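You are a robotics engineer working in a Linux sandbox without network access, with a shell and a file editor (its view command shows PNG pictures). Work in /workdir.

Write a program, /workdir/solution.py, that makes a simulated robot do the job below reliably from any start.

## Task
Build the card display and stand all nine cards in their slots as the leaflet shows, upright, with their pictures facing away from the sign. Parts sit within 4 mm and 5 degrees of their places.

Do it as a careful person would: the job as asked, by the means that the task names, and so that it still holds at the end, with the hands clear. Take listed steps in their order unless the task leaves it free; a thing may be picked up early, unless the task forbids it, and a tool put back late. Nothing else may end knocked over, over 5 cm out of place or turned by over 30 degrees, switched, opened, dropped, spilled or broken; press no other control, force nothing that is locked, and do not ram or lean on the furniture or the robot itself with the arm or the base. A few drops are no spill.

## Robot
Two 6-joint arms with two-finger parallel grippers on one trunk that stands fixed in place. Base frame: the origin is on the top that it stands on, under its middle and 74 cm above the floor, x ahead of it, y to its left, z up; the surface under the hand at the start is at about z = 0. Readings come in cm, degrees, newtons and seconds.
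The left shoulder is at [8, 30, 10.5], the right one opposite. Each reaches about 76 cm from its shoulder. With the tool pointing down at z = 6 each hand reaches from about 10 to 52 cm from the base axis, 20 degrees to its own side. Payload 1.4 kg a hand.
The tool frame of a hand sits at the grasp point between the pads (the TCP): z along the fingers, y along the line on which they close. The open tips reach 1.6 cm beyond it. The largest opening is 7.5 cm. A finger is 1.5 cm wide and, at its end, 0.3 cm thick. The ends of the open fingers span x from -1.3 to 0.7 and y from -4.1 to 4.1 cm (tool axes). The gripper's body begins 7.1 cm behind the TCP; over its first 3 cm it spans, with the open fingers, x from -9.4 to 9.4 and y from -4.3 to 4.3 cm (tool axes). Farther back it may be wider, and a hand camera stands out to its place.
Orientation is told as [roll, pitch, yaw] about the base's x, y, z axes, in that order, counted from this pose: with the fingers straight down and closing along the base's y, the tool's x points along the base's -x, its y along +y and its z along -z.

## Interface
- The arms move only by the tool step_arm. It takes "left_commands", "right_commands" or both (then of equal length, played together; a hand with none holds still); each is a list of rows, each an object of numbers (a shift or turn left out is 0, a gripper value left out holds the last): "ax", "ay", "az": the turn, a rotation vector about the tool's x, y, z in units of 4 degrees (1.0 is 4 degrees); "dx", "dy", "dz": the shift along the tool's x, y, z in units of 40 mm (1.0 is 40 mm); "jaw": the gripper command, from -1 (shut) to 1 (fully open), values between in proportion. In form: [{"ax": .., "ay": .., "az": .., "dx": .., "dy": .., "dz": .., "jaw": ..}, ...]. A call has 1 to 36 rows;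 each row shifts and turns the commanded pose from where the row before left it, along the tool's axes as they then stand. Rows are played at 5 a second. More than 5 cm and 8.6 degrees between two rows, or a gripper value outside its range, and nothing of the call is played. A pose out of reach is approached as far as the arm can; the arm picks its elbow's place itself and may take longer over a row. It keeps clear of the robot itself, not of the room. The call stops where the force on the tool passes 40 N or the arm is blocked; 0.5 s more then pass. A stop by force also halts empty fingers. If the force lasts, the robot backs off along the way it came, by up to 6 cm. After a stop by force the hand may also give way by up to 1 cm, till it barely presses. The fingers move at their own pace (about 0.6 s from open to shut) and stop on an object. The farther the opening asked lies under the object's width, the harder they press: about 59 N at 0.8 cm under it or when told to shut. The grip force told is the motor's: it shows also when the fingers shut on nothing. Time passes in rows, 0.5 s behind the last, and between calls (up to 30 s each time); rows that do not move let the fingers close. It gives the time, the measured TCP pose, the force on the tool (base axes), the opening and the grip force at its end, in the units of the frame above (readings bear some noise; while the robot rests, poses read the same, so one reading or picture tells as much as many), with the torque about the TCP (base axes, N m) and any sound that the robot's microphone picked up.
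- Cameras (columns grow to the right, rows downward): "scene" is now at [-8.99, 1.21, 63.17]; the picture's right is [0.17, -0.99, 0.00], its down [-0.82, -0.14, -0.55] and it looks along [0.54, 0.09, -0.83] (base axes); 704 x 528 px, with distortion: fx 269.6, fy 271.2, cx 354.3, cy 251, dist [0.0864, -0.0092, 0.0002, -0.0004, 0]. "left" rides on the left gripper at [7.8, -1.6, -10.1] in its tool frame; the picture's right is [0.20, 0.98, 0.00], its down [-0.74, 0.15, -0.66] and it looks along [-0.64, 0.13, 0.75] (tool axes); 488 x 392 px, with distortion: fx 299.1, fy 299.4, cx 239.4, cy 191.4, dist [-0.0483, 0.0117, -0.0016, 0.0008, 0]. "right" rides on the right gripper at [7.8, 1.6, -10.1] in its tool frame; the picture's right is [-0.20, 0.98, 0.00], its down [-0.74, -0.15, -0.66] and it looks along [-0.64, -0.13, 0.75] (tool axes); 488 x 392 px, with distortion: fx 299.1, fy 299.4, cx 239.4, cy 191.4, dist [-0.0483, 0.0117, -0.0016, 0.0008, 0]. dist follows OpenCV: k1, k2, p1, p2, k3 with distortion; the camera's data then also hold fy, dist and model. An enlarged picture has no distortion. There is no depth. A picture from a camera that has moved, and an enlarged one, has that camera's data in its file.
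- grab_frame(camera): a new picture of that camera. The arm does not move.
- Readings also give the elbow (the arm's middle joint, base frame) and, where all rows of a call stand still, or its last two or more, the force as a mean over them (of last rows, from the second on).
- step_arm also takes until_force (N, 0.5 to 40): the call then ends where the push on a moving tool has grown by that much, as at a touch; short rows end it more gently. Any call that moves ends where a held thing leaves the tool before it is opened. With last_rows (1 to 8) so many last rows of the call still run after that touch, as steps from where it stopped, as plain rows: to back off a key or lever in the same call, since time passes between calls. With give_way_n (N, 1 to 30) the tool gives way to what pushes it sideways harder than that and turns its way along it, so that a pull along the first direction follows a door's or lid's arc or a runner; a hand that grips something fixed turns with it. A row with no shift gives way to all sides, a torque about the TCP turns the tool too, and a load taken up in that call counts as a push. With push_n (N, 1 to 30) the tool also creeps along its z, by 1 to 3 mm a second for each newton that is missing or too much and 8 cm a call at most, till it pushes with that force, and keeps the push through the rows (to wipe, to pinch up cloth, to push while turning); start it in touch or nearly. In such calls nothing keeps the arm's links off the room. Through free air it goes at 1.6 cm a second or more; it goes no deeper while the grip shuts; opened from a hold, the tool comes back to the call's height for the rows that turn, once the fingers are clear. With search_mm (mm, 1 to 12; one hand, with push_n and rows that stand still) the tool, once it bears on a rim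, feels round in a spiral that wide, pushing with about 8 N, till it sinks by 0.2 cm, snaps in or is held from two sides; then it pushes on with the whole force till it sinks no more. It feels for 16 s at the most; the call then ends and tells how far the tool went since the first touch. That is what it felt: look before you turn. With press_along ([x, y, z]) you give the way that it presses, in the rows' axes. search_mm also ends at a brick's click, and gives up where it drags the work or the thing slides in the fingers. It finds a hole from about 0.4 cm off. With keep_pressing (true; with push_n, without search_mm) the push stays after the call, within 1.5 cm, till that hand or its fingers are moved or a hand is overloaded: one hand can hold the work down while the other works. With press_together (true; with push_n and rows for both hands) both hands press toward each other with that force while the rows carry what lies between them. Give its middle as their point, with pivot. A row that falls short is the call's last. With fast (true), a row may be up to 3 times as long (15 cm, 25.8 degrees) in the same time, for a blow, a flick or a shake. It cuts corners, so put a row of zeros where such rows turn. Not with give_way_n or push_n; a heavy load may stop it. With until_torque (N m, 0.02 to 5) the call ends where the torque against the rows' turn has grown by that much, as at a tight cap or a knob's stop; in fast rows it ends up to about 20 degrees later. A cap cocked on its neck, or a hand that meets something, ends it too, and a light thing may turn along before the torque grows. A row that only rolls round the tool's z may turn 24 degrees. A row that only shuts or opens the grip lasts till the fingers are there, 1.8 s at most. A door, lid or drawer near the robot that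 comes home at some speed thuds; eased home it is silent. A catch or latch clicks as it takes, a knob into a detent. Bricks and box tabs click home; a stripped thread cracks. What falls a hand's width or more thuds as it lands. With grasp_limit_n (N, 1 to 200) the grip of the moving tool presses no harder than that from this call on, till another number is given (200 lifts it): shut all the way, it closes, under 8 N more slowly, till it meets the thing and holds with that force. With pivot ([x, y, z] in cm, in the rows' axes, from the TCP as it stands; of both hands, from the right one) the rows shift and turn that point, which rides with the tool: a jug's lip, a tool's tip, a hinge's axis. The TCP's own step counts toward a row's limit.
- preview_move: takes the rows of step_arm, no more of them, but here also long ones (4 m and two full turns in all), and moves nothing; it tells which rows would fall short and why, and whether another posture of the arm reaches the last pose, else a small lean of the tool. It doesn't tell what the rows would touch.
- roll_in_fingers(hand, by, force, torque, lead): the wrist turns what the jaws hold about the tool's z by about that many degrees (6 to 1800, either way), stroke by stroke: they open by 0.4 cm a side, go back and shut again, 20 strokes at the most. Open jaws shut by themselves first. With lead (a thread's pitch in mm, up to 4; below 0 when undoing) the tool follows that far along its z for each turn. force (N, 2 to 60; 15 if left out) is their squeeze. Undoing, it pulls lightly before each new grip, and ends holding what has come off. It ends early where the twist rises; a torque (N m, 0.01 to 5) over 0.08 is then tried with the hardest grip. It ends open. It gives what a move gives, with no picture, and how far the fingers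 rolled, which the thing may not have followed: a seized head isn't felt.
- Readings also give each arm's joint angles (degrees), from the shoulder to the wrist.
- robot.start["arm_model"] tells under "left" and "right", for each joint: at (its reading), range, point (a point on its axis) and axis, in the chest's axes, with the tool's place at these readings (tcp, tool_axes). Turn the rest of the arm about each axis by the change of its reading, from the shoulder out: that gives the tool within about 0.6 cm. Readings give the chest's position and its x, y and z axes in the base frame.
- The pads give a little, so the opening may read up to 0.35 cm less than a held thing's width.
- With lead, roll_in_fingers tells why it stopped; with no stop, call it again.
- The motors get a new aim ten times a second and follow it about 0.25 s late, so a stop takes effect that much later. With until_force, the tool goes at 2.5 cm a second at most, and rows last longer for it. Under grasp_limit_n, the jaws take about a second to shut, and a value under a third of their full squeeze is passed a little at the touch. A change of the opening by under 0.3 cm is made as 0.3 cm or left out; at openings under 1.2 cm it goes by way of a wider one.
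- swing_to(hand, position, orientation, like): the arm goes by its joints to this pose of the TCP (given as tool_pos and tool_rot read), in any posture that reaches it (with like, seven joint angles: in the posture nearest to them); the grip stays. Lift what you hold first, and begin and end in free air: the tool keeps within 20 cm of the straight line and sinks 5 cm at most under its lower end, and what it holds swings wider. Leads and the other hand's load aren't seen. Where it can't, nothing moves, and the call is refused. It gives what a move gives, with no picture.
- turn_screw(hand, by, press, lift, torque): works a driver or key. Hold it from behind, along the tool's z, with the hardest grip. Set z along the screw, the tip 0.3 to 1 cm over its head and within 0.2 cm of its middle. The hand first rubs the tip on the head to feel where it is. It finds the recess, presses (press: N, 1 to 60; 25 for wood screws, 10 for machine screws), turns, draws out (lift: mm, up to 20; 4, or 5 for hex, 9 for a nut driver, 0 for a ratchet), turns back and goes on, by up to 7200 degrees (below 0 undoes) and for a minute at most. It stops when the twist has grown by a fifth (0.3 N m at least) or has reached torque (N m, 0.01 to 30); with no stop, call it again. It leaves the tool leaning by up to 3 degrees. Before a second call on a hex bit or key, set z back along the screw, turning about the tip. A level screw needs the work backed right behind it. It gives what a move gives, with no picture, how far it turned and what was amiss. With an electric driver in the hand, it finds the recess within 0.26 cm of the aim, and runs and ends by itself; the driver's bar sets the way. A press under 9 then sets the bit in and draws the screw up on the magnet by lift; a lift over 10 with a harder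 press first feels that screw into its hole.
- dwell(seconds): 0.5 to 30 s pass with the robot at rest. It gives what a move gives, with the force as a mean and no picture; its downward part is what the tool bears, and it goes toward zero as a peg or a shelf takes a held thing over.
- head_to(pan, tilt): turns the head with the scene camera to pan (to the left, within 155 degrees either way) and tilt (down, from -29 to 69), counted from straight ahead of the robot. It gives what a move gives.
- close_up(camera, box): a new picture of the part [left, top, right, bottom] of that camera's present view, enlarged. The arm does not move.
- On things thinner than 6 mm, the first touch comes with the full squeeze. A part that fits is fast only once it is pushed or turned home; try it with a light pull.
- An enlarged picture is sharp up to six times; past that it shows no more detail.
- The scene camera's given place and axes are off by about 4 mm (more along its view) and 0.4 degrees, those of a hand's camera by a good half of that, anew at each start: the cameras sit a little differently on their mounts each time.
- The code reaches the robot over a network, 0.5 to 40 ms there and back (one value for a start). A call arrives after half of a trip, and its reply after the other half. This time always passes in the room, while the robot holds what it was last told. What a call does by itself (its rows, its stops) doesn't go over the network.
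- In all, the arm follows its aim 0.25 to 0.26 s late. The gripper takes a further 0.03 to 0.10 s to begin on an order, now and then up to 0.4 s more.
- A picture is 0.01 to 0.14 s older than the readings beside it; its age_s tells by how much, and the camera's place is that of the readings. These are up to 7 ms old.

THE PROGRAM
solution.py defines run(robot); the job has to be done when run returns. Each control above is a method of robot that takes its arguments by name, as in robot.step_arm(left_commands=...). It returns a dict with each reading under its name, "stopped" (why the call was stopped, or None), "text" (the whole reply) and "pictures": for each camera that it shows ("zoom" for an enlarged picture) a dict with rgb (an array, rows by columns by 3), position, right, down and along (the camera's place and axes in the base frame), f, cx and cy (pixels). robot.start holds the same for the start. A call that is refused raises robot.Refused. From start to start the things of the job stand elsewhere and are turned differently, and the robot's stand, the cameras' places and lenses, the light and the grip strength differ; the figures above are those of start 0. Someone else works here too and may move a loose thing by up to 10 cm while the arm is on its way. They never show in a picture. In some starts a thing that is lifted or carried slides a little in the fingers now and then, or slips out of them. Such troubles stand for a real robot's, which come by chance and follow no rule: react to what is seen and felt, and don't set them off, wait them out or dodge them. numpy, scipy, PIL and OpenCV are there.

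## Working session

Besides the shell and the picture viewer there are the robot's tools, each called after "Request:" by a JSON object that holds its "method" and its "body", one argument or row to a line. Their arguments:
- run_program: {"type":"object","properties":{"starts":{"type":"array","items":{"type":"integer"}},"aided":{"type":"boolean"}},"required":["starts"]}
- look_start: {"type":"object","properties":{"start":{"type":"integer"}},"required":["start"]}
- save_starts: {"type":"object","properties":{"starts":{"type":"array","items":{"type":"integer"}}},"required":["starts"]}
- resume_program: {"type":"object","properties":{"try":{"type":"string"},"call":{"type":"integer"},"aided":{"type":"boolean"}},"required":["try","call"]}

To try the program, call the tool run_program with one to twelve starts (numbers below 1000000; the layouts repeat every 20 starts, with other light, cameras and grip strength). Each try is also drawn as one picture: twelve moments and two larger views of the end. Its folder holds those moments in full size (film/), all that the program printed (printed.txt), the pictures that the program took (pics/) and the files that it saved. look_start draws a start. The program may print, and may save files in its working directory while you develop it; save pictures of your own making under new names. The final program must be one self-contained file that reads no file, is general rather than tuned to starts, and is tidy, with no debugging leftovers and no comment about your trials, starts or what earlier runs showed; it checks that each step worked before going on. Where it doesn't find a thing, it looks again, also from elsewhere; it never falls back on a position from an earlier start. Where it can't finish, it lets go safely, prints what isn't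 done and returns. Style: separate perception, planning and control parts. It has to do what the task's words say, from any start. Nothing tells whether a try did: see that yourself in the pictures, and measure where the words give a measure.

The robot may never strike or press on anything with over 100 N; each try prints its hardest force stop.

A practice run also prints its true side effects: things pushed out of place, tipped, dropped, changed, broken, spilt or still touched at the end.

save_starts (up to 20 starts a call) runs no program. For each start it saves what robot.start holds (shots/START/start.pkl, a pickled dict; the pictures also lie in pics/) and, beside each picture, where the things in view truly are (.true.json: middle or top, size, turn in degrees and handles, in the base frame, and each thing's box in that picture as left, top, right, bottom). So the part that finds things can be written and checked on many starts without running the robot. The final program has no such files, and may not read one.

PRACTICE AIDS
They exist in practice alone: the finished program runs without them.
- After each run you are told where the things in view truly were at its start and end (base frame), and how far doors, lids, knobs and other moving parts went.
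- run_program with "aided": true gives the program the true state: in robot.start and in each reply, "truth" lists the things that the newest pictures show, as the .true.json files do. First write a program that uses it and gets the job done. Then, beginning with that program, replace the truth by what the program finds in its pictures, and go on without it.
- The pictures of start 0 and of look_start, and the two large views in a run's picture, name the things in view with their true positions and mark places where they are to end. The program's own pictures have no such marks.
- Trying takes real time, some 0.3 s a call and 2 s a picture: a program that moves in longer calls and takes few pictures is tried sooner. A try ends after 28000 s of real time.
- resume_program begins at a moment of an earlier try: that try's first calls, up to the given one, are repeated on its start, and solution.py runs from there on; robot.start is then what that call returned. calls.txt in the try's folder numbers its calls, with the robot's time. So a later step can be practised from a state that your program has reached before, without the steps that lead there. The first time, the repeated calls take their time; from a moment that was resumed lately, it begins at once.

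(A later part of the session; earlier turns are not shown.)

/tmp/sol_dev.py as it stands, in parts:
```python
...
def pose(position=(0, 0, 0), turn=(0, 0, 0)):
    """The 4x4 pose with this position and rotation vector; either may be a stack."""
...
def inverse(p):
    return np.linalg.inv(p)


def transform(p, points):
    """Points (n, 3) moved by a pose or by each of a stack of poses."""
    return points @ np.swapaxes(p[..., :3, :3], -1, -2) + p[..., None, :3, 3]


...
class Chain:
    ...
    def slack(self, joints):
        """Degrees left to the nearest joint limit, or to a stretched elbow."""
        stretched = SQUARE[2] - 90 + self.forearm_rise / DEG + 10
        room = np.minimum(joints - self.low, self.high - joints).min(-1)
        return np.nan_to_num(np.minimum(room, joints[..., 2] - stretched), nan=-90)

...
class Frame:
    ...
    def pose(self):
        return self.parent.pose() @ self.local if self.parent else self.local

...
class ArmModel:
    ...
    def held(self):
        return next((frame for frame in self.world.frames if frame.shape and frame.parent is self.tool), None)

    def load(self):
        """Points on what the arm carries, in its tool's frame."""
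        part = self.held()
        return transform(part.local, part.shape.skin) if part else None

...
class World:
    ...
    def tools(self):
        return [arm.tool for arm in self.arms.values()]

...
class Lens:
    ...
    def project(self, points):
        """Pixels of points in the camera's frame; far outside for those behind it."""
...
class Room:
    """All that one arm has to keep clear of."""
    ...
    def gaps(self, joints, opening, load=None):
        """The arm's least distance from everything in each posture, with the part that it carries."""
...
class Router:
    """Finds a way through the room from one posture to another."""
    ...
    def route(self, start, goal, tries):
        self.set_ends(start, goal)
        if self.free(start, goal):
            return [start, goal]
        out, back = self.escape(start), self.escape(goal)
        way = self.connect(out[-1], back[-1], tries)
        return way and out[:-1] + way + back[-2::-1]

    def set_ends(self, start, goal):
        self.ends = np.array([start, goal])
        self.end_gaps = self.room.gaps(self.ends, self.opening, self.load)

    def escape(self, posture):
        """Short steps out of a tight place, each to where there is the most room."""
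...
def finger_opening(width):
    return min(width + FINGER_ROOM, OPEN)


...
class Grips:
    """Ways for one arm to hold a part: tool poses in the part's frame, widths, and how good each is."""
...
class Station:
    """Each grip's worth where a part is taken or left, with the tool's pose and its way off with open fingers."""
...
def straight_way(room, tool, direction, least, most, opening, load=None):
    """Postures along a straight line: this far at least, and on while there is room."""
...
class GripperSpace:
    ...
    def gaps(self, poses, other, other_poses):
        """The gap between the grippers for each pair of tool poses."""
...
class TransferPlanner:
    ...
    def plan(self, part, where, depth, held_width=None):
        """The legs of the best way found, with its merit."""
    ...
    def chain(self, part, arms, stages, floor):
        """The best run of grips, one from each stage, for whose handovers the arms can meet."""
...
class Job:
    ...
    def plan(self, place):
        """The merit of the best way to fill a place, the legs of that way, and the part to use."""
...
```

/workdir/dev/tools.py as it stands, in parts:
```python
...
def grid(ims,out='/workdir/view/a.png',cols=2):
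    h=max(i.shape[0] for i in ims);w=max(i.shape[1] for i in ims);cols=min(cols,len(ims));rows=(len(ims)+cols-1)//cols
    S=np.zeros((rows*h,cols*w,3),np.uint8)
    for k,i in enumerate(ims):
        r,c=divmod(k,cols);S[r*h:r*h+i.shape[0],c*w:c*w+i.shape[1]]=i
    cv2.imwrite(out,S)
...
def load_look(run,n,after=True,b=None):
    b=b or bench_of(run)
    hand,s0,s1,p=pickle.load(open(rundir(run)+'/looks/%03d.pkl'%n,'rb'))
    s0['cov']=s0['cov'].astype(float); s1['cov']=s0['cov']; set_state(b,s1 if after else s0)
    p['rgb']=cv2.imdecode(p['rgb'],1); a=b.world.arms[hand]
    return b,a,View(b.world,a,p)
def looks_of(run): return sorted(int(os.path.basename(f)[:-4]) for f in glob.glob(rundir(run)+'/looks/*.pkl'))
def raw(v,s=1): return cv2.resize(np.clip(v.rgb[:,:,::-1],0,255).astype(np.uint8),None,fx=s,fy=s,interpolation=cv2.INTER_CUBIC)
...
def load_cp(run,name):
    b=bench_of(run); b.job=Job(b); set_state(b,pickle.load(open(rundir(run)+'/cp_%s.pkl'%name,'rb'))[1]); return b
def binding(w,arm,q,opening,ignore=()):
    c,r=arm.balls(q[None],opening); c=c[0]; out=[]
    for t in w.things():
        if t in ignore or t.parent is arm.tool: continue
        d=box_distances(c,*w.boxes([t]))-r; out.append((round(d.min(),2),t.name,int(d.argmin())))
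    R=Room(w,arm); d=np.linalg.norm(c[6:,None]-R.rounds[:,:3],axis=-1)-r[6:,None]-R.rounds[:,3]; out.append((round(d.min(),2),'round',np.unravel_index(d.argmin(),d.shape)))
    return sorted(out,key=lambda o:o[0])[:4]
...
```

```bash
cd /workdir && cat dev/x_common.py dev/x_a.py dev/tools.py dev/ed.py dev/lg.sh dev/show.py dev/build.py
```

```text
import pickle, time, os, sys
np.set_printoptions(precision=2, suppress=True, linewidth=220)
_log=open('log.txt','w',buffering=1) if os.path.basename(os.path.dirname(os.getcwd()))=='runs' else sys.stdout
def say(*a): print(*a,file=_log)
def overlay(world,view,things=None,s=1.5):
    im=cv2.resize(np.clip(view.rgb[:,:,::-1],0,255).astype(np.uint8),None,fx=s,fy=s,interpolation=cv2.INTER_CUBIC)
    things=things or world.things()
    if not things: return im
    sm=Samples(world,view,things,4.0)
    if len(sm.rows)==0: return im
    off,st=sm.candidates(2.0);f=(st*(np.abs(off)<1)).max(1)
    for p,k,w in zip(sm.pixels,f,sm.weight):
        cv2.circle(im,tuple(np.rint(((p+.5)*s-.5)*8).astype(int)),6,(0,255,0) if k>.4 else (0,255,255) if k>.2 else (255,0,255) if w>.4 else (255,160,0),-1,cv2.LINE_AA,3)
    return im
def state_of(b):
    w=b.world
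    return dict(frames=[(f.name,w.frames.index(f.parent) if f.parent else None,f.local.copy(),f.known) for f in w.frames],cov=w.covariance.copy(),depths=[f.depth for f in w.frames],widths=[f.width for f in w.frames],places=[w.frames.index(p.part) if p.part else None for p in b.job.places] if hasattr(b,'job') else [],sags={h:(b.driver.sags[a].samples,b.driver.sags[a].weights) for h,a in w.arms.items()},
                arms={h:(a.joints.copy(),a.opening,a.balance.copy(),b.driver.commands[a].copy(),a.given_camera) for h,a in w.arms.items()})
def set_state(b,s):
    w=b.world
    for f,(n,p,l,k) in zip(w.frames,s['frames']): f.name,f.parent,f.local,f.known=n,(None if p is None else w.frames[p]),l,k
    w.covariance=s['cov'].copy()
    for f,d in zip(w.frames,s.get('depths',[])): f.depth=d
    for f,d in zip(w.frames,s.get('widths',[])): f.width=d
    if hasattr(b,'job'):
        for p,k in zip(b.job.places,s.get('places',[])): p.part=None if k is None else w.frames[k]
    for h,v in s.get('sags',{}).items(): g=b.driver.sags[w.arms[h]]; g.samples,g.weights=v
    for h,a in w.arms.items(): a.joints,a.opening,a.balance,b.driver.commands[a],a.given_camera=s['arms'][h]
class Counted:
    def __init__(s,robot): s._r,s.n,s.start,s.Refused=robot,0,robot.start,robot.Refused
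    def __getattr__(s,name):
        def call(**k):
            r=getattr(s._r,name)(**k); s.n+=1; return r
        return call
_look=Bench.look
def look(self,arm,*a,**k):
    os.makedirs('looks',exist_ok=True)
    pic=self.driver.picture; keep={}
    def picture(*a,**k):
        p=pic(*a,**k); keep['p']=p; keep['s']=state_of(self); return p
    self.driver.picture=picture
    r=_look(self,arm,*a,**k); self.driver.picture=pic
    n=self.driver.robot.n
    p=dict(keep['p']); p['rgb']=cv2.imencode('.png',p['rgb'])[1]
    s1=state_of(self); s1['cov']=None; keep['s']['cov']=keep['s']['cov'].astype(np.float32)
    pickle.dump((arm.hand,keep['s'],s1,p),open('looks/%03d.pkl'%n,'wb'))
    say('  [%d] look'%n,arm.hand,'z%.1f'%(r[0].focal[0]/arm.lens.focal[0]),' '.join('%s %d/%.2f%s'%(g.name,f.total,f.overall,'' if f.good else 'X') for g,f in r[1].items() if f.total>5))
    return r
Bench.look=look
def checkpoint(b,name):
    b.driver.play(b.right,[b.driver.commands[b.right]])
    pickle.dump((b.driver.robot.n,state_of(b)),open('cp_%s.pkl'%name,'wb')); say('checkpoint',name,b.driver.robot.n)
def begin(robot,resume=None):
    robot=Counted(robot)
    if resume:
        run,name=resume
        robot.start=pickle.load(open(f'/workdir/runs/{run}/start.pkl','rb'))
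    pickle.dump(robot.start,open('start.pkl','wb'))
    b=Bench(robot); b.job=Job(b)
    if resume:
        robot.n,s=pickle.load(open(f'/workdir/runs/{run}/cp_{name}.pkl','rb')); set_state(b,s)
    return b
def report(b):
    say([(g.name,g.local[:2,3],round(yaw_of(g.local)/DEG,1)) for g in b.fixtures])
    for a in b.world.arms.values(): say(a.hand,a.zeros.local,a.mount.local[:3,3],turn_of(a.mount.local)/DEG,(inverse(a.given_camera)@a.camera.local)[:3,3],np.sqrt(np.diag(b.world.covariance))[a.camera.unknowns][3:])
def off_of(h,part,place):
    o=inverse(aim_for(place,h.bench.base))@part.pose(); return o[:3,3],np.round(turn_of(o)/DEG,1)
def which(robot,pattern):
    """(run, checkpoint) whose saved readings match robot.start."""
    import glob
    q=np.r_[robot.start['right_tool_pos'],robot.start['left_tool_pos']]; best=(1e9,None)
    chain={h:Chain(robot.start,h) for h in ('right','left')} if 'arm_model' in robot.start else None
    for f in glob.glob('/workdir/runs/%s/cp_*.pkl'%pattern):
        run=f.split('/')[-2]; s=pickle.load(open(f,'rb'))[1]
        chain=chain or {h:Chain(pickle.load(open(f'/workdir/runs/{run}/start.pkl','rb')),h) for h in ('right','left')}
        e=np.abs(q-np.concatenate([chain[h].tool(s['arms'][h][0])[:3,3] for h in ('right','left')])).max()
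        best=min(best,(e,(run,os.path.basename(f)[3:-4])))
    say('resume',best); return best[1]
def _after(cls,name):
    f=getattr(cls,name)
    def g(self,*a,**k):
        say('>',name,'t=%.0f'%time.process_time()); r=f(self,*a,**k); b=self.bench
        if isinstance(b.driver.robot,Counted): checkpoint(b,'%s%d'%(name,b.driver.robot.n+1))
        return r
    setattr(cls,name,g)
for _c,_n in ((Hands,'take'),(Hands,'hand_over'),(Job,'fill'),(Job,'set_base'),(Job,'get_to_know')): _after(_c,_n)
_play=Driver.play; PLAYS=[]
def play(self,arm,commands,*a,**k):
    q0,c0=arm.joints.copy(),self.commands[arm].copy()
    try: return _play(self,arm,commands,*a,**k)
    finally:
        if isinstance(self.robot,Counted):
            h=arm.held(); f=sys._getframe(1)
            pickle.dump(dict(n=self.robot.n,hand=arm.hand,by=f.f_code.co_name+'<'+f.f_back.f_code.co_name,q0=q0,c0=c0,q=arm.joints.copy(),c=np.array(commands)[-8:],held=h and h.name,sag=self.sags[arm].at(arm.joints),lead=self.lead(arm,arm.joints),force=LAST.get(arm.hand+'_contact_force'),torque=LAST.get(arm.hand+'_torque'),ja=LAST.get(arm.hand+'_joint angles'),text=LAST.get('text')),open('plays.pkl','ab'))
Driver.play=play
_note=Driver.note; LAST={}
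def note(self,reply): LAST.update({k:v for k,v in reply.items() if k!='pictures'}); return _note(self,reply)
Driver.note=note


def run(robot):
    import traceback
    b=begin(robot,which(robot,'[0-9]*') if robot.start['clock']>0 else None); j=b.job
    try: j.do()
    except Exception: say(traceback.format_exc()); print(traceback.format_exc()[-300:])
    say('cpu',time.process_time(),'undone',j.undone()); print('undone',len(j.undone()),j.undone()[:1])
    try:
        for a in b.world.arms.values():
            if not a.held(): b.park(a)
    except Trouble: pass
import sys,json,glob,pickle,os,time
_src=''.join(open(f).read() for f in sorted(glob.glob('/workdir/src/[0-9]*.py'))+['/workdir/dev/x_common.py'])
open('/tmp/sol_dev.py','w').write(_src); sys.path.insert(0,'/tmp')
from sol_dev import *
import sol_dev
def load(f):
    c=json.load(open(f.replace('.png','.json')))
    c={k:(np.array(v) if isinstance(v,list) else v) for k,v in c.items()}
    c['rgb']=cv2.imread(f)[:,:,::-1].copy(); return c
def grid(ims,out='/workdir/view/a.png',cols=2):
    h=max(i.shape[0] for i in ims);w=max(i.shape[1] for i in ims);cols=min(cols,len(ims));rows=(len(ims)+cols-1)//cols
    S=np.zeros((rows*h,cols*w,3),np.uint8)
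    for k,i in enumerate(ims):
        r,c=divmod(k,cols);S[r*h:r*h+i.shape[0],c*w:c*w+i.shape[1]]=i
    cv2.imwrite(out,S)
def rundir(r): return sorted(glob.glob(f'/workdir/runs/{r}*'))[-1]
class Dummy:
    Refused=Exception
    def __init__(s,start): s.start=start
def bench_of(run): return Bench(Dummy(pickle.load(open(rundir(run)+'/start.pkl','rb'))))
def load_look(run,n,after=True,b=None):
    b=b or bench_of(run)
    hand,s0,s1,p=pickle.load(open(rundir(run)+'/looks/%03d.pkl'%n,'rb'))
    s0['cov']=s0['cov'].astype(float); s1['cov']=s0['cov']; set_state(b,s1 if after else s0)
    p['rgb']=cv2.imdecode(p['rgb'],1); a=b.world.arms[hand]
    return b,a,View(b.world,a,p)
def looks_of(run): return sorted(int(os.path.basename(f)[:-4]) for f in glob.glob(rundir(run)+'/looks/*.pkl'))
def raw(v,s=1): return cv2.resize(np.clip(v.rgb[:,:,::-1],0,255).astype(np.uint8),None,fx=s,fy=s,interpolation=cv2.INTER_CUBIC)
def rectify(v,frame,xr,yr,s=30,step=1):
    xs=np.arange(xr[0]*s,xr[1]*s)/s;ys=np.arange(yr[1]*s,yr[0]*s,-1)/s
    P=np.stack(np.broadcast_arrays(xs[None],ys[:,None],0),-1).reshape(-1,3)
    px=v.project(transform(inverse(v.camera.pose())@frame,P)).reshape(len(ys),len(xs),2)
    im=np.clip(v.colours(px)[:,:,::-1],0,255).astype(np.uint8).copy();im[~v.inside(px,0)]=0
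    for x in np.arange(np.ceil(xr[0]/step)*step,xr[1],step):
        u=int(round((x-xr[0])*s));cv2.putText(im,'%g'%x,(u-5,10),0,.33,(255,255,0),1)
        for y in np.arange(np.ceil(yr[0]/step)*step,yr[1],step):
            w=int(round((yr[1]-y)*s));cv2.circle(im,(u,w),1,(255,0,0),-1);cv2.putText(im,'%g'%y,(0,w+4),0,.33,(255,255,0),1)
    return im
def load_cp(run,name):
    b=bench_of(run); b.job=Job(b); set_state(b,pickle.load(open(rundir(run)+'/cp_%s.pkl'%name,'rb'))[1]); return b
def binding(w,arm,q,opening,ignore=()):
    c,r=arm.balls(q[None],opening); c=c[0]; out=[]
    for t in w.things():
        if t in ignore or t.parent is arm.tool: continue
        d=box_distances(c,*w.boxes([t]))-r; out.append((round(d.min(),2),t.name,int(d.argmin())))
    R=Room(w,arm); d=np.linalg.norm(c[6:,None]-R.rounds[:,:3],axis=-1)-r[6:,None]-R.rounds[:,3]; out.append((round(d.min(),2),'round',np.unravel_index(d.argmin(),d.shape)))
    return sorted(out,key=lambda o:o[0])[:4]
def plays(run):
    out=[]; f=open(rundir(run)+'/plays.pkl','rb')
    while True:
        try: out.append(pickle.load(f))
        except EOFError: return out
import glob
def sub(name,a,b,n=1):
    f=glob.glob('/workdir/src/%s*'%name)[0] if name[0].isdigit() else name
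    s=open(f).read(); assert a in s,(f,a); open(f,'w').write(s.replace(a,b) if n==0 else s.replace(a,b,n))
def between(name,a,b,new):
    """replace from the start of a up to (not including) b; b=None -> end of file"""
    f=glob.glob('/workdir/src/%s*'%name)[0] if name[0].isdigit() else name
    s=open(f).read(); i=s.index(a); j=len(s) if b is None else s.index(b,i+1); open(f,'w').write(s[:i]+new+s[j:])
#!/bin/bash
# lg.sh run from-pattern nlines [all]
f=$(ls -d /workdir/runs/$1* | tail -1)/log.txt
if [ -z "$4" ]; then grep -v -e '^  \[' -e 'drag' -e doubt -e checkpoint -e '^> ' -e '^ *File' -e '^    ' $f; else grep -v -e drag -e checkpoint -e '^> ' -e '^ *File' -e '^    [^d]' $f; fi | sed 's/array//g; s/np.float64//g; s/  */ /g; s/\[ /[/g; s/\(\.[0-9][0-9]\)[0-9]*/\1/g' | cut -c1-160 | awk "/$2/{p=1} p" | head -$3
from tools import *
run,cols,s=sys.argv[1],int(sys.argv[2]),float(sys.argv[3]);ims=[];b=bench_of(run)
for n in sys.argv[4:]:
    _,a,v=load_look(run,int(n.rstrip('rb')),not n.endswith('b'),b)
    im=raw(v,s) if n.endswith('r') else overlay(b.world,v,s=s);cv2.putText(im,n+a.hand[0],(4,16),0,.55,(0,255,255),2);ims.append(im)
grid(ims,cols=cols)
import glob,sys,re
final=sys.argv[1:2]==['final']
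files=sorted(glob.glob('/workdir/src/[0-9]*.py'))+([] if final else ['/workdir/dev/'+f for f in sys.argv[1:]])
text=''.join(open(f).read() for f in files)
if final: text=''.join(l for l in text.splitlines(True) if not l.rstrip().endswith('# dbg'))
open('/workdir/solution.py','w').write(text)
compile(text,'solution.py','exec')
```

```bash
cd /workdir && ls runs | tail -12; ls runs/033_start1 | head -40; dev/lg.sh 033_start2 'placed back shelf' 70
```

```text
025_start2
026_start2
027_start2
028_start2
029_start2
030_start2
031_start2
032_start8
033_start1
033_start2
033_start3
033_start4
calls.txt
cp_fill163.pkl
cp_fill211.pkl
cp_fill237.pkl
cp_fill264.pkl
cp_fill366.pkl
cp_fill403.pkl
cp_fill429.pkl
cp_fill497.pkl
cp_fill603.pkl
cp_get_to_know58.pkl
cp_hand_over146.pkl
cp_hand_over191.pkl
cp_hand_over460.pkl
cp_hand_over474.pkl
cp_set_base120.pkl
cp_take130.pkl
cp_take172.pkl
cp_take220.pkl
cp_take249.pkl
cp_take343.pkl
cp_take377.pkl
cp_take413.pkl
cp_take444.pkl
cp_take509.pkl
cp_take623.pkl
film
film.png
log.txt
looks
pics
plays.pkl
printed.txt
solution.py
start.pkl
placed back shelf 0.98 [0. -0.02 0.01] [0.4 -0.2 0.1]
plan right post -0.82 [('right', ([0. , 0. , 17.5]), ([0.59, 0. , -0.81]))]
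plan right post -0.90 [('right', ([0. , 0. , 17.5]), ([0.59, 0. , -0.81]))]
 approach right post way 20 moved [-0.01 -0.06 0. ] match 0.87
 closed 1.06 of 1.2
 in hand post 0.85 [0.11 0.01 -0.06] [-0.17 0.63 0.12]
 in hand post 0.92 [0.05 0.01 -0.15] [0.2 -3.05 -0.14]
 lined up right post 0 False [-0.08 -0.01 3.46] [0.1 1.4 1.4]
 enter 0 [-0.06 0.03 2.41] [0.1 1.4 1.4] [-0.59 -0.59]
 home 5 [-0.22 -0. -0.02] [-0.2 1.2 1.6] [-0.02 -0.02]
 in hand post 0.98 [0.01 -0. -0.07] [0.01 0.07 -0.01]
 seen [-0.07 0. 0.19] [-0.4 0.9 1.5] [0.19 0.19]
placed right post 0.95 [0. 0.01 0.14] [0.1 0.5 0. ]
plan left post -0.82 [('right', ([0., 0., 15.]), ([0.59, 0. , -0.81]))]
 approach right post way 20 moved [-0.01 0. 0.01] match 0.95
 closed 1.06 of 1.2
 in hand post 0.93 [0.26 0.04 -0.18] [-0.27 1.67 0.2 ]
 in hand post 0.75 [-0.06 -0.02 0.23] [-0.1 0.59 0.08]
 lined up left post 0 False [-0.18 -0.08 3.31] [-0.9 -0.2 0.7]
 enter 0 [-0.19 -0.16 2.52] [-0.9 -0.2 0.6] [-0.48 -0.48]
 home 5 [0.3 -1.92 2.04] [-4.6 -3. 0.1] [2.04 2.04]
 in hand post 0.62 [0.46 0. -0.13] [0.01 8.01 -0.01]
 seen [-0.29 0.59 1.96] [2.9 -1.1 0.3] [1.96 1.96]
 home 12 [-0.23 -0.8 1.64] [-0. -3. -0.3] [1.64 1.64]
 in hand post 0.89 [-0.17 0. 0.3 ] [-0.01 5.75 0.01]
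 seen [-0.42 0.15 1.88] [4.9 -2. -0.6] [1.88 1.88]
 home 20 [-0.48 -0.68 0.99] [3.2 -3.2 -1.2] [0.99 0.99]
 in hand post 0.96 [-0.11 -0. 0.15] [0. -1.84 -0. ]
 seen [0.15 -0.98 0.53] [2.3 -4.4 -1.9] [0.53 0.53]
 in hand post 0.96 [-0.01 -0. 0.02] [-0. 1.74 0. ]
 lined up left post 1 False [0.04 -0.01 3.4 ] [0.4 -0. -2.8]
 enter 0 [-0.21 0.06 2.5 ] [0.4 -0. -2.8] [-0.5 -0.5]
 home 5 [-0.63 -0.93 1.58] [-2. -1. -3.] [1.58 1.58]
 in hand post 0.85 [0.16 0. -0.12] [-0.01 5.93 0.02]
 seen [-0.91 0.79 1.67] [3.6 0.1 -2.9] [1.67 1.67]
 home 12 [-1.04 0.09 1.36] [2.1 -1.5 -2.8] [1.36 1.36]
 in hand post 0.99 [-0.02 0. 0. ] [-0.02 2.99 0.03]
 seen [-1.01 0.73 1.65] [4.5 -1.3 -2.9] [1.65 1.65]
 home 20 [-1.2 0.08 0.99] [3. -2.3 -3.1] [0.99 0.99]
 in hand post 0.92 [-0.04 -0. 0.1 ] [-0.02 4.32 0.03]
 seen [-0.95 0.72 1.65] [6.4 -2.9 -3.6] [1.65 1.65]
 in hand post 1.0 [-0.06 -0. 0.08] [-0.02 1.28 0.03]
 lined up left post 2 True [0.04 -0.18 3.43] [-0.1 -0.5 -1.2]
 enter 0 [-0.37 -0.1 2.38] [-0.1 -0.3 -1.3] [-0.62 -0.62]
 home 5 [-0.69 -0.97 1.53] [-2.1 -1.1 -1.6] [1.53 1.53]
 in hand post 0.96 [0.07 0. -0.02] [-0.01 4.74 0.02]
 seen [-0.89 0.38 1.6 ] [2.3 -0.5 -2. ] [1.6 1.6]
 home 12 [-1.05 0.07 1.25] [1.3 -1.6 -2.1] [1.25 1.25]
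 in hand post 0.96 [0.01 -0. 0.03] [-0.01 1.44 0.03]
 seen [-1.04 0.21 1.54] [2.1 -2.1 -2.7] [1.54 1.54]
 home 20 [-1.36 -0.18 0.9 ] [0.7 -3.5 -3.1] [0.9 0.9]
 in hand post 1.0 [0.05 0. 0.04] [-0.01 1.85 0.03]
 seen [-1.15 -0.02 1.44] [1.3 -4.3 -3.7] [1.44 1.44]
 in hand post 0.89 [0.15 0. 0.09] [-0.01 0.33 0.03]
 lined up left post 3 False [-0.05 -0.11 3.56] [-0.8 -0.2 -3.3]
 enter 0 [-0.38 0.01 2.62] [-0.7 -0.3 -3.3] [-0.38 -0.38]
 enter 4 [-1.39 1.13 1.61] [1.7 1.6 -2.9] [-1.39 -1.39]
 home 5 [-3.25 2.94 -1.52] [5.2 4.7 -2.4] [-1.52 -1.52]
 in hand post 1.0 [0.1 -0. 0.02] [-0. -0.39 0.02]
 seen [-3.68 2.77 -1.61] [4.9 5. -2.5] [-1.61 -1.61]
placed left post 0.04 [-0. 0. 0.] [-0. 0. 0.]
plan sign -3.99 [('right', ([-3. , 0. , 3.7]), ([-0.59, -0. , -0.81])), ('left', ([3. , 0. , 2.2]), ([-0.1 , 0. , 0.99])), ('right', ([-3. , 0. , 2.2]), ([0.59,
 approach right sign way 20 moved [0. -0.01 -0. ] match 0.73
 closed 2.18 of 2.2
 in hand sign 0.76 [-0.37 0.02 0.03] [-0.24 -0.15 -0.67]
 in hand sign 0.65 [0.61 0.01 -0.29] [-0.01 -3.7 -0.1 ]
 approach left sign way 20 moved [0.53 -0.03 0.03] match 0.93
 closed 2.16 of 2.2
 in hand sign 0.85 [-0.01 0.04 0.07] [0.67 -0.76 0.06]
 in hand sign 0.90 [-0.02 -0. 0.11] [-0.06 1.23 -0.02]
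```

```bash
cd /workdir && grep -n -A40 'plan left post' runs/033_start2/log.txt | cut -c1-170 | head -60
```

```text
265:plan left post -0.82 [('right', array([ 0.,  0., 15.]), array([ 0.59,  0.  , -0.81]))]
266-> take t=47
267-  [350] look right z1.0 white tray 61/0.93
268-    doubt 0.47
269-  approach right post way 20 moved [-0.01  0.    0.01] match 0.9555555555555556
270-  closed 1.06 of 1.2
271-  [357] look right z1.0 post 30/0.93
272-  in hand post 0.9333333333333333 [ 0.26  0.04 -0.18] [-0.27  1.67  0.2 ]
273-checkpoint take358 358
274-  [361] look right z1.0 base 231/0.91 green tray 84/0.96 post 30/0.76
275-  in hand post 0.7571622947851817 [-0.06 -0.02  0.23] [-0.1   0.59  0.08]
276-    doubt 5.90
277-  [364] look left z2.8 base 242/0.71 post 61/0.82
278-    doubt 5.89
279-  [365] look right z1.5 base 198/0.90 green tray 77/0.95 post 38/0.89
280-    doubt 5.85
281-  lined up left post 0 False [-0.18 -0.08  3.31] [-0.9 -0.2  0.7]
282-   enter 0 [-0.19 -0.16  2.52] [-0.9 -0.2  0.6] [-0.48 -0.48]
283-   home 5 [ 0.3  -1.92  2.04] [-4.6 -3.   0.1] [2.04 2.04]
284-  [380] look right z1.0 base 242/0.90 green tray 69/0.95 post 29/0.62
285-  in hand post 0.6201882691218935 [ 0.46  0.   -0.13] [ 0.01  8.01 -0.01]
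286-    doubt 5.37
287-   seen [-0.29  0.59  1.96] [ 2.9 -1.1  0.3] [1.96 1.96]
288-   home 12 [-0.23 -0.8   1.64] [-0.  -3.  -0.3] [1.64 1.64]
289-  [384] look right z1.0 base 192/0.95 green tray 67/0.93 post 29/0.90
290-  in hand post 0.896551724137931 [-0.17  0.    0.3 ] [-0.01  5.75  0.01]
291-    doubt 5.61
292-   seen [-0.42  0.15  1.88] [ 4.9 -2.  -0.6] [1.88 1.88]
293-   home 20 [-0.48 -0.68  0.99] [ 3.2 -3.2 -1.2] [0.99 0.99]
294-  [388] look right z1.0 base 211/0.91 green tray 57/0.97 post 28/0.96
295-  in hand post 0.9642857142857143 [-0.11 -0.    0.15] [ 0.   -1.84 -0.  ]
296-    doubt 5.85
297-   seen [ 0.15 -0.98  0.53] [ 2.3 -4.4 -1.9] [0.53 0.53]
298-  [390] look right z1.0 base 178/0.98 green tray 67/0.94 post 28/0.96
299-  in hand post 0.9642857142857143 [-0.01 -0.    0.02] [-0.    1.74  0.  ]
300-    doubt 7.73
301-  [391] look left z2.8 base 251/0.74 post 61/0.84
302-    doubt 7.75
303-  lined up left post 1 False [ 0.04 -0.01  3.4 ] [ 0.4 -0.  -2.8]
304-   enter 0 [-0.21  0.06  2.5 ] [ 0.4 -0.  -2.8] [-0.5 -0.5]
305-   home 5 [-0.63 -0.93  1.58] [-2. -1. -3.] [1.58 1.58]
```

```bash
cd /workdir/dev && python3 show.py 033_start2 2 1.4 361 364 365 380 && echo ok
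```

```text
ok
```

View /workdir/view/a.png

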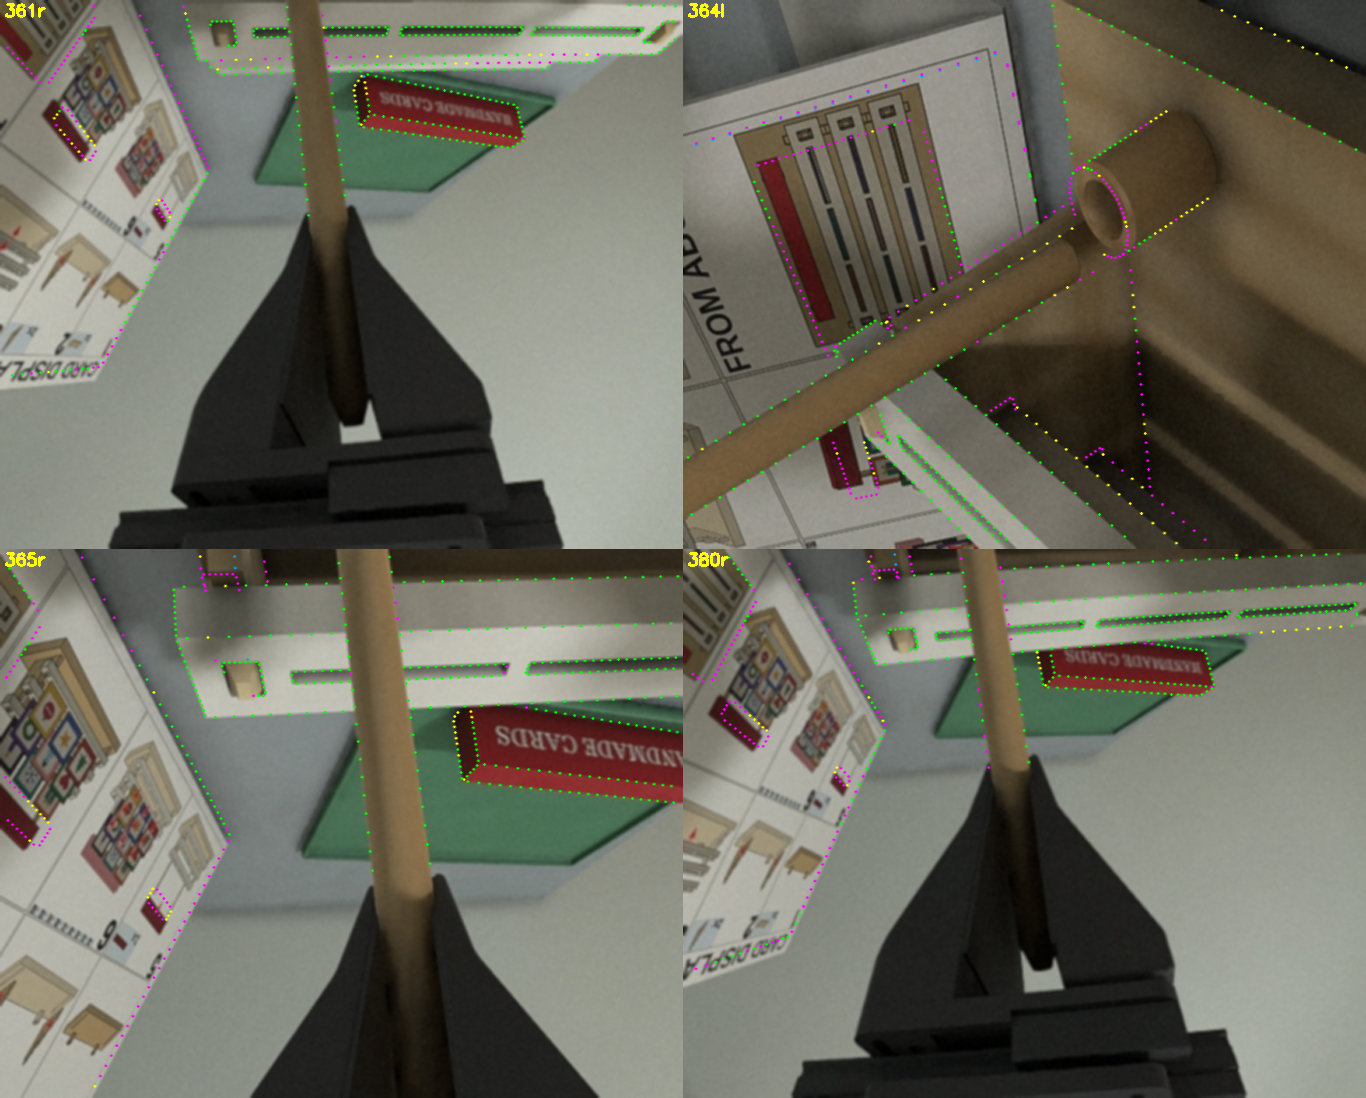

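```bash
cd /workdir/dev && cat > /tmp/t.py <<'E'
import sys; sys.path.insert(0,'/workdir/dev')
from tools import *
ims=[]
for run,n in (('033_start2',364),('033_start2',391)):
    b,a,v=load_look(run,n)
    im=raw(v,4); im=np.clip(im.astype(float)*1.8,0,255).astype(np.uint8)
    ims.append(im[300:950,850:1500])
grid(ims)
E
python3 /tmp/t.py; grep -n -B2 -A14 'plan right post' /workdir/runs/033_start1/log.txt | cut -c1-150 | head -40
```

```text
266-checkpoint fill366 366
267-> fill t=50
268:plan right post -0.80 [('right', array([ 0. ,  0. , 17.5]), array([ 0.59,  0.  , -0.81]))]
269:plan right post -0.81 [('right', array([ 0. ,  0. , 17.5]), array([ 0.5 ,  0.  , -0.87]))]
270-> take t=50
271-  [368] look right z1.0 white tray 171/0.61
272-    doubt 0.47
273-  approach right post way 20 moved [ 0.01 -0.05 -0.02] match 0.7048723237479434
274-  closed 1.05 of 1.2
275-  [376] look right z1.0 white tray 42/0.74 post 29/0.95
276-  in hand post 0.9543047876193606 [-0.09 -0.04  0.09] [-0.15 -2.74  0.1 ]
277-checkpoint take377 377
278-  [379] look right z1.0 base 101/0.96 green tray 92/0.94 post 28/0.96
279-  in hand post 0.9642857142857143 [-0.03 -0.01  0.09] [ 0.05  1.72 -0.04]
280-    doubt 5.92
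281-  [382] look left z2.6 base 299/0.64 post 66/0.90
282-    doubt 5.92
283-  [383] look right z1.7 base 166/0.93 green tray 93/1.00 post 36/0.97
```

View /workdir/view/a.png

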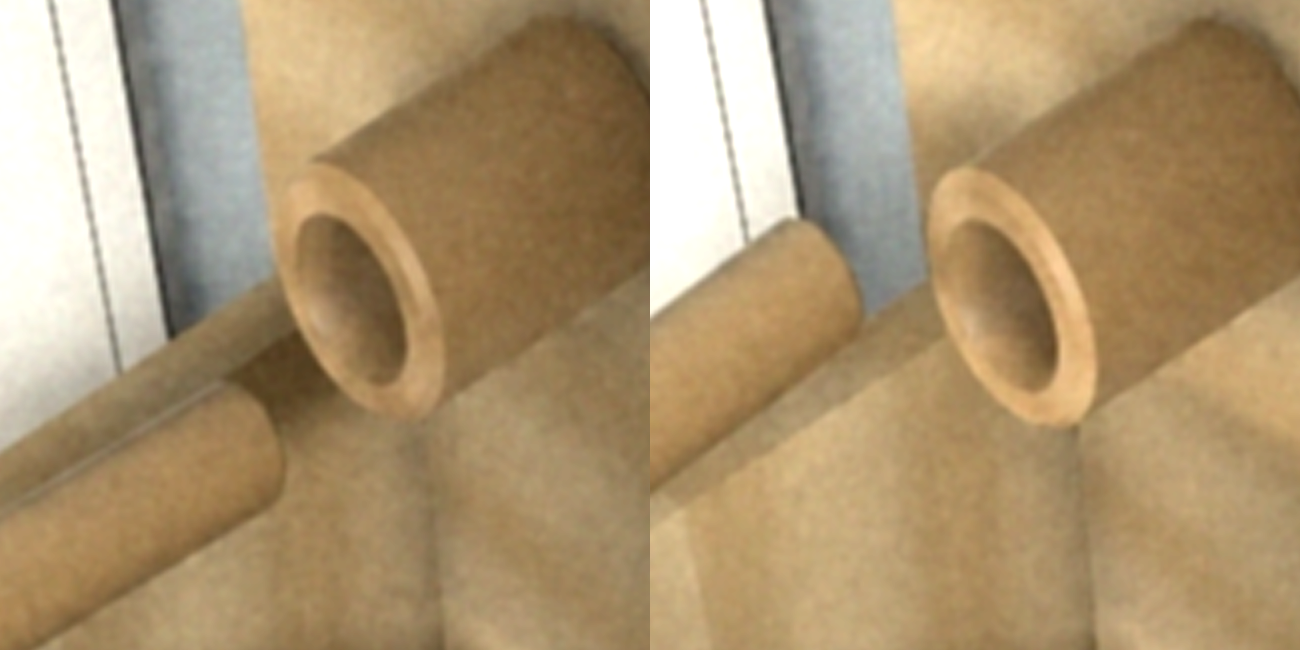

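```bash
cd /workdir/dev && cat > /tmp/t.py <<'E'
import sys; sys.path.insert(0,'/workdir/dev')
from tools import *
ims=[]
print(looks_of('033_start2')[-40:])
for run,n in (('033_start2',357),('033_start2',361),('033_start2',390),('033_start1',376)):
    b,a,v=load_look(run,n)
    im=raw(v,3); im=np.clip((im.astype(float)/255)**0.6*300,0,255).astype(np.uint8)
    p=a.held(); px=v.project(transform(inverse(v.camera.pose())@p.pose(),np.array([(0,0,20),(0,0,19),(0,0,15),(0,0,17.5)])))
    for q in px: cv2.circle(im,tuple(np.rint(q*3+1).astype(int)),4,(0,255,0),-1)
    print((inverse(p.local))[:3,3],inverse(p.local)[:3,2])
    ims.append(im[400:1100,560:920])
grid(ims,cols=4)
E
python3 /tmp/t.py
```

```text
[365, 380, 384, 388, 390, 391, 406, 410, 414, 416, 417, 427, 431, 435, 437, 438, 454, 457, 460, 471, 474, 476, 485, 491, 493, 502, 507, 510, 511, 513, 514, 521, 524, 527, 537, 541, 543, 544, 558, 561]
[ 0.31 -0.04 15.22] [ 0.61 -0.   -0.79]
[ 0.02 -0.12 15.36] [ 0.15 -0.6  -0.78]
[-0.03  0.02 16.  ] [ 0.2  -0.74 -0.65]
[ 0.02  0.04 17.67] [ 0.55 -0.   -0.84]
```

View /workdir/view/a.png

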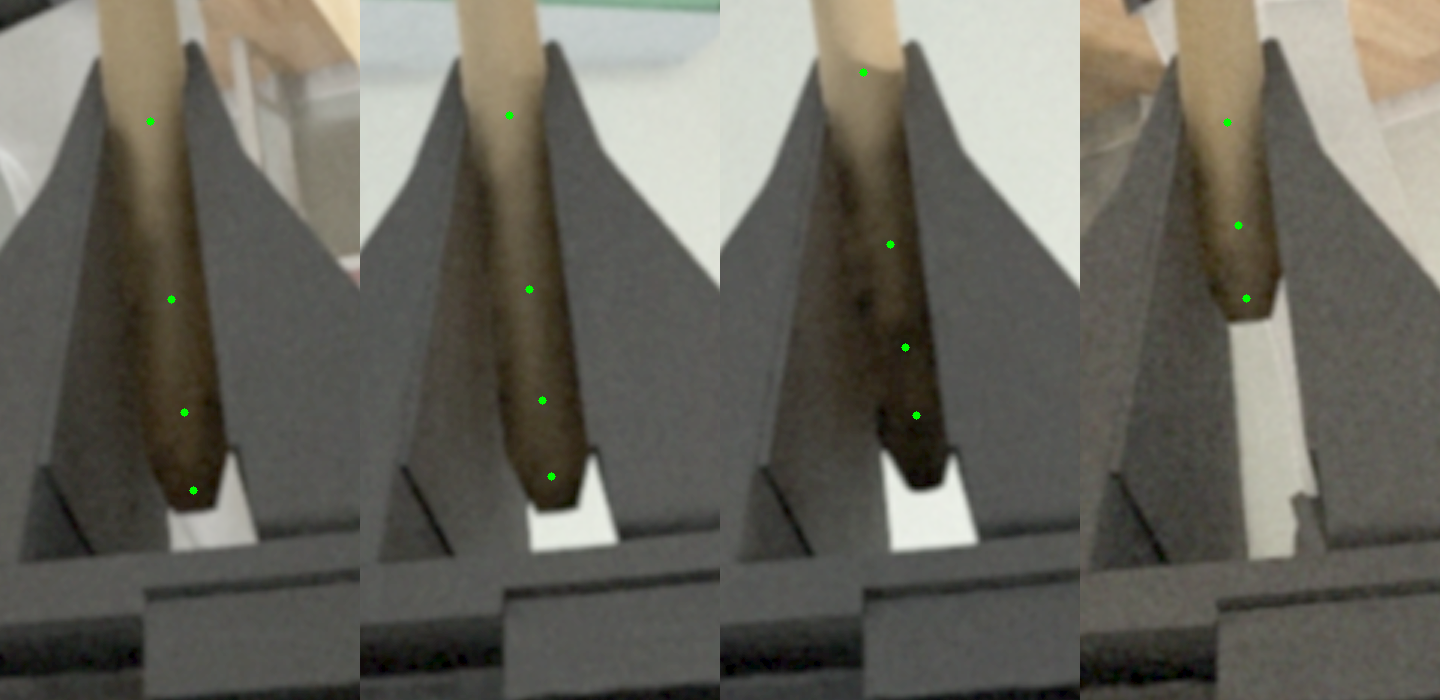

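```bash
cd /workdir && dev/lg.sh 033_start1 'placed sign' 75 all; python3 - <<'E'
import json,glob
f=sorted(glob.glob('/workdir/shots/1/*.true.json')+glob.glob('/workdir/shots/1/pics/*.true.json'))
for x in f[:3]:
    d=json.load(open(x))
    for t in (d if isinstance(d,list) else d.get('things',d)):
        print({k:v for k,v in t.items() if k not in('box',)} if isinstance(t,dict) else t)
    print()
    break
E
```

```text
placed sign 0.74 [-0.01 -0.01 -0.1 ] [-0.4 0.9 -0.2]
plan yellow card -0.75 [('right', ([1.2, 0. , 7.3]), ([0.31, 0. , -0.95]))]
 [501] look right z1.0 white tray 312/0.83
 doubt 0.24
 approach right yellow card way 20 moved [0.01 0.01 -0. ] match 0.94
 closed 0.16 of 0.24
 [508] look right z1.0 white tray 204/0.83 yellow card 64/0.98
 in hand yellow card 0.98 [-0.4 -0.05 0.07] [-0. -0.52 0.22]
 [512] look right z1.0 base 352/0.87 white tray 17/0.98 yellow card 65/0.75
 in hand yellow card 0.75 [-0.03 -0.01 0.09] [-0.06 0.31 -0.03]
 doubt 2.69
 [514] look right z1.4 base 371/0.81 yellow card 79/0.86
 doubt 1.36
 [516] look left z2.9 base 398/0.81 yellow card 53/0.77
 doubt 0.53
 lined up yellow card 0 True [0.01 0.05 1.64] [-0. -0.2 0.3]
 enter 0 [-0.13 0.13 1.23] [-0. -0.3 0.3] [0.01 0.04]
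 enter 4 [-0.19 0.14 1.16] [-0. -0.3 0.3] [-0.05 -0.03]
 enter 8 [-0.22 0.13 1.09] [-0.3 -0.2 0.4] [-0.11 -0.1 ]
 [527] look right z1.0 base 400/0.81 white tray 6/0.64X yellow card 64/0.85
 in hand yellow card 0.85 [0. -0. -0.04] [0.01 -0.35 -0.01]
 doubt 1.26
 [528] look left z2.9 base 399/0.84 yellow card 57/0.85
 doubt 0.38
 lined up yellow card 1 True [-0.02 0.02 1.67] [-0.1 0.1 0.6]
 enter 0 [-0.19 0.12 1.25] [-0.2 -0.1 0.6] [0.04 0.05]
 enter 4 [-0.25 0.12 1.19] [-0.2 0.1 0.6] [-0.01 -0.02]
 enter 8 [-0.29 0.11 1.1 ] [-0.2 0.2 0.6] [-0.09 -0.11]
 [541] look right z1.0 base 403/0.81 white tray 7/0.52X yellow card 64/0.83
 in hand yellow card 0.82 [0.01 -0. -0.04] [0.01 -0.44 0. ]
 doubt 1.34
 [542] look left z2.9 base 406/0.84 yellow card 56/0.86
 doubt 0.37
 lined up yellow card 2 False [-0.02 -0.15 1.57] [0. 0.5 0.5]
 enter 0 [-0.11 -0.09 1.29] [-0.2 0.2 0.5] [0.1 0.08]
 enter 4 [-0.19 -0.07 1.19] [-0.2 0.2 0.4] [0.01 -0.02]
 enter 8 [-0.21 -0.1 1.09] [-0.3 0.4 0.6] [-0.09 -0.13]
 [558] look right z1.0 base 400/0.80 yellow card 64/0.73
 in hand yellow card 0.73 [0.01 0. 0.03] [-0.01 -0.04 -0. ]
 doubt 1.28
 [559] look left z2.9 base 407/0.83 yellow card 57/0.79
 doubt 0.37
 lined up yellow card 3 False [0.01 0.12 1.71] [0.7 0.6 0.3]
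 enter 0 [-0.15 0.15 1.22] [0.6 0.5 0.2] [0.05 -0.01]
 enter 4 [-0.19 0.15 1.18] [0.6 0.5 0.3] [0.01 -0.05]
 enter 8 [-0.27 0.2 1.06] [0.6 0.7 0.3] [-0.1 -0.18]
 [575] look right z1.0 base 390/0.84 white tray 6/0.44X yellow card 64/0.73
 in hand yellow card 0.73 [-0.01 0. -0.05] [0.01 -0.43 -0. ]
 doubt 1.25
 [576] look left z2.9 base 405/0.84 yellow card 53/0.76
 doubt 0.37
 lined up yellow card 4 True [-0.13 -0.04 1.72] [0.1 0.4 0.5]
 enter 0 [-0.29 0.01 1.21] [0. 0.3 0.3] [0.03 -0.01]
 enter 4 [-0.35 0.08 1.13] [0.1 0.6 0.4] [-0.04 -0.11]
 enter 8 [-0.35 0.13 1.05] [0.1 0.6 0.5] [-0.12 -0.19]
 [587] look right z1.0 base 406/0.81 yellow card 64/0.83
 in hand yellow card 0.82 [0.01 -0. 0.02] [-0.01 -0. 0.01]
 doubt 1.24
 [588] look left z2.9 base 404/0.83 yellow card 54/0.78
 doubt 0.36
 lined up yellow card 5 True [0.1 -0.09 1.75] [0.6 -0.2 0.4]
 enter 0 [-0.1 0.01 0.21] [1.1 0.7 0.3] [-0.95 -1.03]
 home 5 [-0.16 0.03 -0.02] [1.2 0.8 0.3] [0.03 -0.06]
 [599] look right z1.0 base 416/0.88 yellow card 41/0.73
 in hand yellow card 0.73 [-0.01 -0. -0.03] [0. -0.42 0. ]
 doubt 0.24
 seen [-0.11 -0.01 0.08] [1.2 0.3 0.3] [0.09 0.06]
 [602] look right z1.0 base 389/0.76 white tray 16/0.81
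placed yellow card 0.16 [0. -0.07 0.08] [0.8 0.3 -0.1]
plan blue card -1.22 [('right', ([0. , 0. , 7.3]), ([0.1 , 0. , -0.99]))]
TROUBLE Trouble the right arm finds no way
plan blue card -1.22 [('right', ([0. , 0. , 7.3]), ([0.1 , 0. , -0.99]))]
TROUBLE Trouble the right arm finds no way
plan blue card -1.22 [('right', ([0. , 0. , 7.3]), ([0.1 , 0. , -0.99]))]
TROUBLE Trouble the right arm finds no way
{'name': 'display base', 'centre': [43.4, -8.4, 2.5], 'size': [28.0, 20.0, 5.0], 'yaw': 133.0, 'tilt': 0, 'foot_top_z': [0.0, 5.0]}
{'name': 'stepped side', 'centre': [22.6, 22.3, 6.2], 'size': [0.9, 13.5, 11.4], 'yaw': 135.0, 'tilt': 0, 'foot_top_z': [0.5, 11.9]}
{'name': 'sign post', 'centre': [10.3, 9.4, 10.5], 'size': [1.2, 1.2, 20.0], 'yaw': 135.0, 'tilt': 0, 'foot_top_z': [0.5, 20.5]}
{'name': 'stepped side', 'centre': [19.7, 25.1, 6.2], 'size': [0.9, 13.5, 11.4], 'yaw': 135.0, 'tilt': 0, 'foot_top_z': [0.5, 11.9]}
{'name': 'sign post', 'centre': [10.5, 15.6, 10.5], 'size': [1.2, 1.2, 20.0], 'yaw': 135.0, 'tilt': 0, 'foot_top_z': [0.5, 20.5]}
{'name': 'display sign', 'centre': [61.3, -20.8, 2.8], 'size': [21.0, 2.2, 4.5], 'yaw': -138.0, 'tilt': 0, 'foot_top_z': [0.5, 5.0]}
{'name': 'card shelf', 'centre': [74.3, -35.0, 1.3], 'size': [27.0, 3.6, 1.6], 'yaw': -138.0, 'tilt': 0, 'foot_top_z': [0.5, 2.1]}
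{'name': 'red tree card', 'centre': [24.7, 15.1, 5.0], 'size': [6.4, 0.2, 8.5], 'yaw': 135.0, 'tilt': 0, 'foot_top_z': [0.7, 9.2]}
{'name': 'blue star card', 'centre': [29.1, 7.0, 5.0], 'size': [6.4, 0.2, 8.5], 'yaw': 135.0, 'tilt': 0, 'foot_top_z': [0.7, 9.2]}
{'name': 'yellow bauble card', 'centre': [17.1, 7.5, 5.0], 'size': [6.4, 0.2, 8.5], 'yaw': 135.0, 'tilt': 0, 'foot_top_z': [0.7, 9.2]}
{'name': 'card shelf', 'centre': [69.8, -30.1, 1.3], 'size': [27.0, 3.6, 1.6], 'yaw': -138.0, 'tilt': 0, 'foot_top_z': [0.5, 2.1]}
{'name': 'green heart card', 'centre': [36.7, 14.6, 5.0], 'size': [6.4, 0.2, 8.5], 'yaw': 135.0, 'tilt': 0, 'foot_top_z': [0.7, 9.2]}
{'name': 'pink snowman card', 'centre': [28.6, 18.9, 5.0], 'size': [6.4, 0.2, 8.5], 'yaw': 135.0, 'tilt': 0, 'foot_top_z': [0.7, 9.2]}
{'name': 'purple wreath card', 'centre': [32.9, 10.8, 5.0], 'size': [6.4, 0.2, 8.5], 'yaw': 135.0, 'tilt': 0, 'foot_top_z': [0.7, 9.2]}
{'name': 'card shelf', 'centre': [65.4, -25.2, 1.3], 'size': [27.0, 3.6, 1.6], 'yaw': -138.0, 'tilt': 0, 'foot_top_z': [0.5, 2.1]}
{'name': 'orange gift card', 'centre': [25.2, 3.2, 5.0], 'size': [6.4, 0.2, 8.5], 'yaw': 135.0, 'tilt': 0, 'foot_top_z': [0.7, 9.2]}
```

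```bash
cd /workdir/dev && cat > /tmp/t.py <<'E'
import sys; sys.path.insert(0,'/workdir/dev')
from tools import *
b=load_cp('033_start1','fill603'); w=b.world; a=b.right
print(a.joints,a.opening,a.chain.slack(a.joints),binding(w,a,a.joints,a.opening))
j=b.job; place=[p for p in j.places if p.name=='blue card'][0]
m,legs,part=j.plan(place); leg=legs[0]
st=Station(Room(w,a,[part],other_arm=False),part.shape,part.pose(),part.depth,Grips(leg.grip[None],np.array([leg.width]),np.zeros(1)))
op=finger_opening(leg.width)
way=straight_way(Room(w,a,other_arm=False),st.tools[0],st.exits[0],4,9,op)
print(len(way),way[-1],binding(w,a,way[-1],op))
for k in range(3):
    R=Router(Room(w,a),op,None,b.random); t=time.time()
    R.set_ends(a.joints,way[-1]); print(R.end_gaps)
    e=R.escape(a.joints); print([round(float(R.room.gaps(q[None],op)[0]),2) for q in e], e[-1], binding(w,a,e[-1],op))
    print(R.route(a.joints,way[-1],700) is not None,time.time()-t)
print(b.left.joints)
E
python3 /tmp/t.py; python3 show.py 033_start1 2 1.3 599 602
```

```text
[ 20.43  38.62  38.73  83.62  78.09 -33.83] 2.26 4.381228532936262 [(np.float64(2.7), 'sign', 6), (np.float64(3.09), 'yellow card', 48), (np.float64(5.24), 'post', 6), (np.float64(7.68), 'shelf', 48)]
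plan blue card -1.22 [('right', array([0. , 0. , 7.3]), array([ 0.1 ,  0.  , -0.99]))]
9 [ 62.45  39.99  49.88  84.58  82.08 -73.09] [(np.float64(-4.24), 'round', (np.int64(11), np.int64(65))), (np.float64(0.96), 'sign', 45), (np.float64(1.45), 'blue card', 48), (np.float64(1.56), 'post', 45)]
[ 2.1  -4.84]
[2.1] [ 20.43  38.62  38.73  83.62  78.09 -33.83] [(np.float64(2.7), 'sign', 6), (np.float64(3.09), 'yellow card', 48), (np.float64(5.24), 'post', 6), (np.float64(7.69), 'shelf', 48)]
True 0.37932634353637695
[ 2.1  -4.84]
[2.1] [ 20.43  38.62  38.73  83.62  78.09 -33.83] [(np.float64(2.7), 'sign', 6), (np.float64(3.09), 'yellow card', 48), (np.float64(5.24), 'post', 6), (np.float64(7.69), 'shelf', 48)]
True 0.39235997200012207
[ 2.1  -4.84]
[2.1] [ 20.43  38.62  38.73  83.62  78.09 -33.83] [(np.float64(2.7), 'sign', 6), (np.float64(3.09), 'yellow card', 48), (np.float64(5.24), 'post', 6), (np.float64(7.69), 'shelf', 48)]
True 0.5261070728302002
[ 26.75  15.26  61.18  74.89  58.2  -30.54]
```

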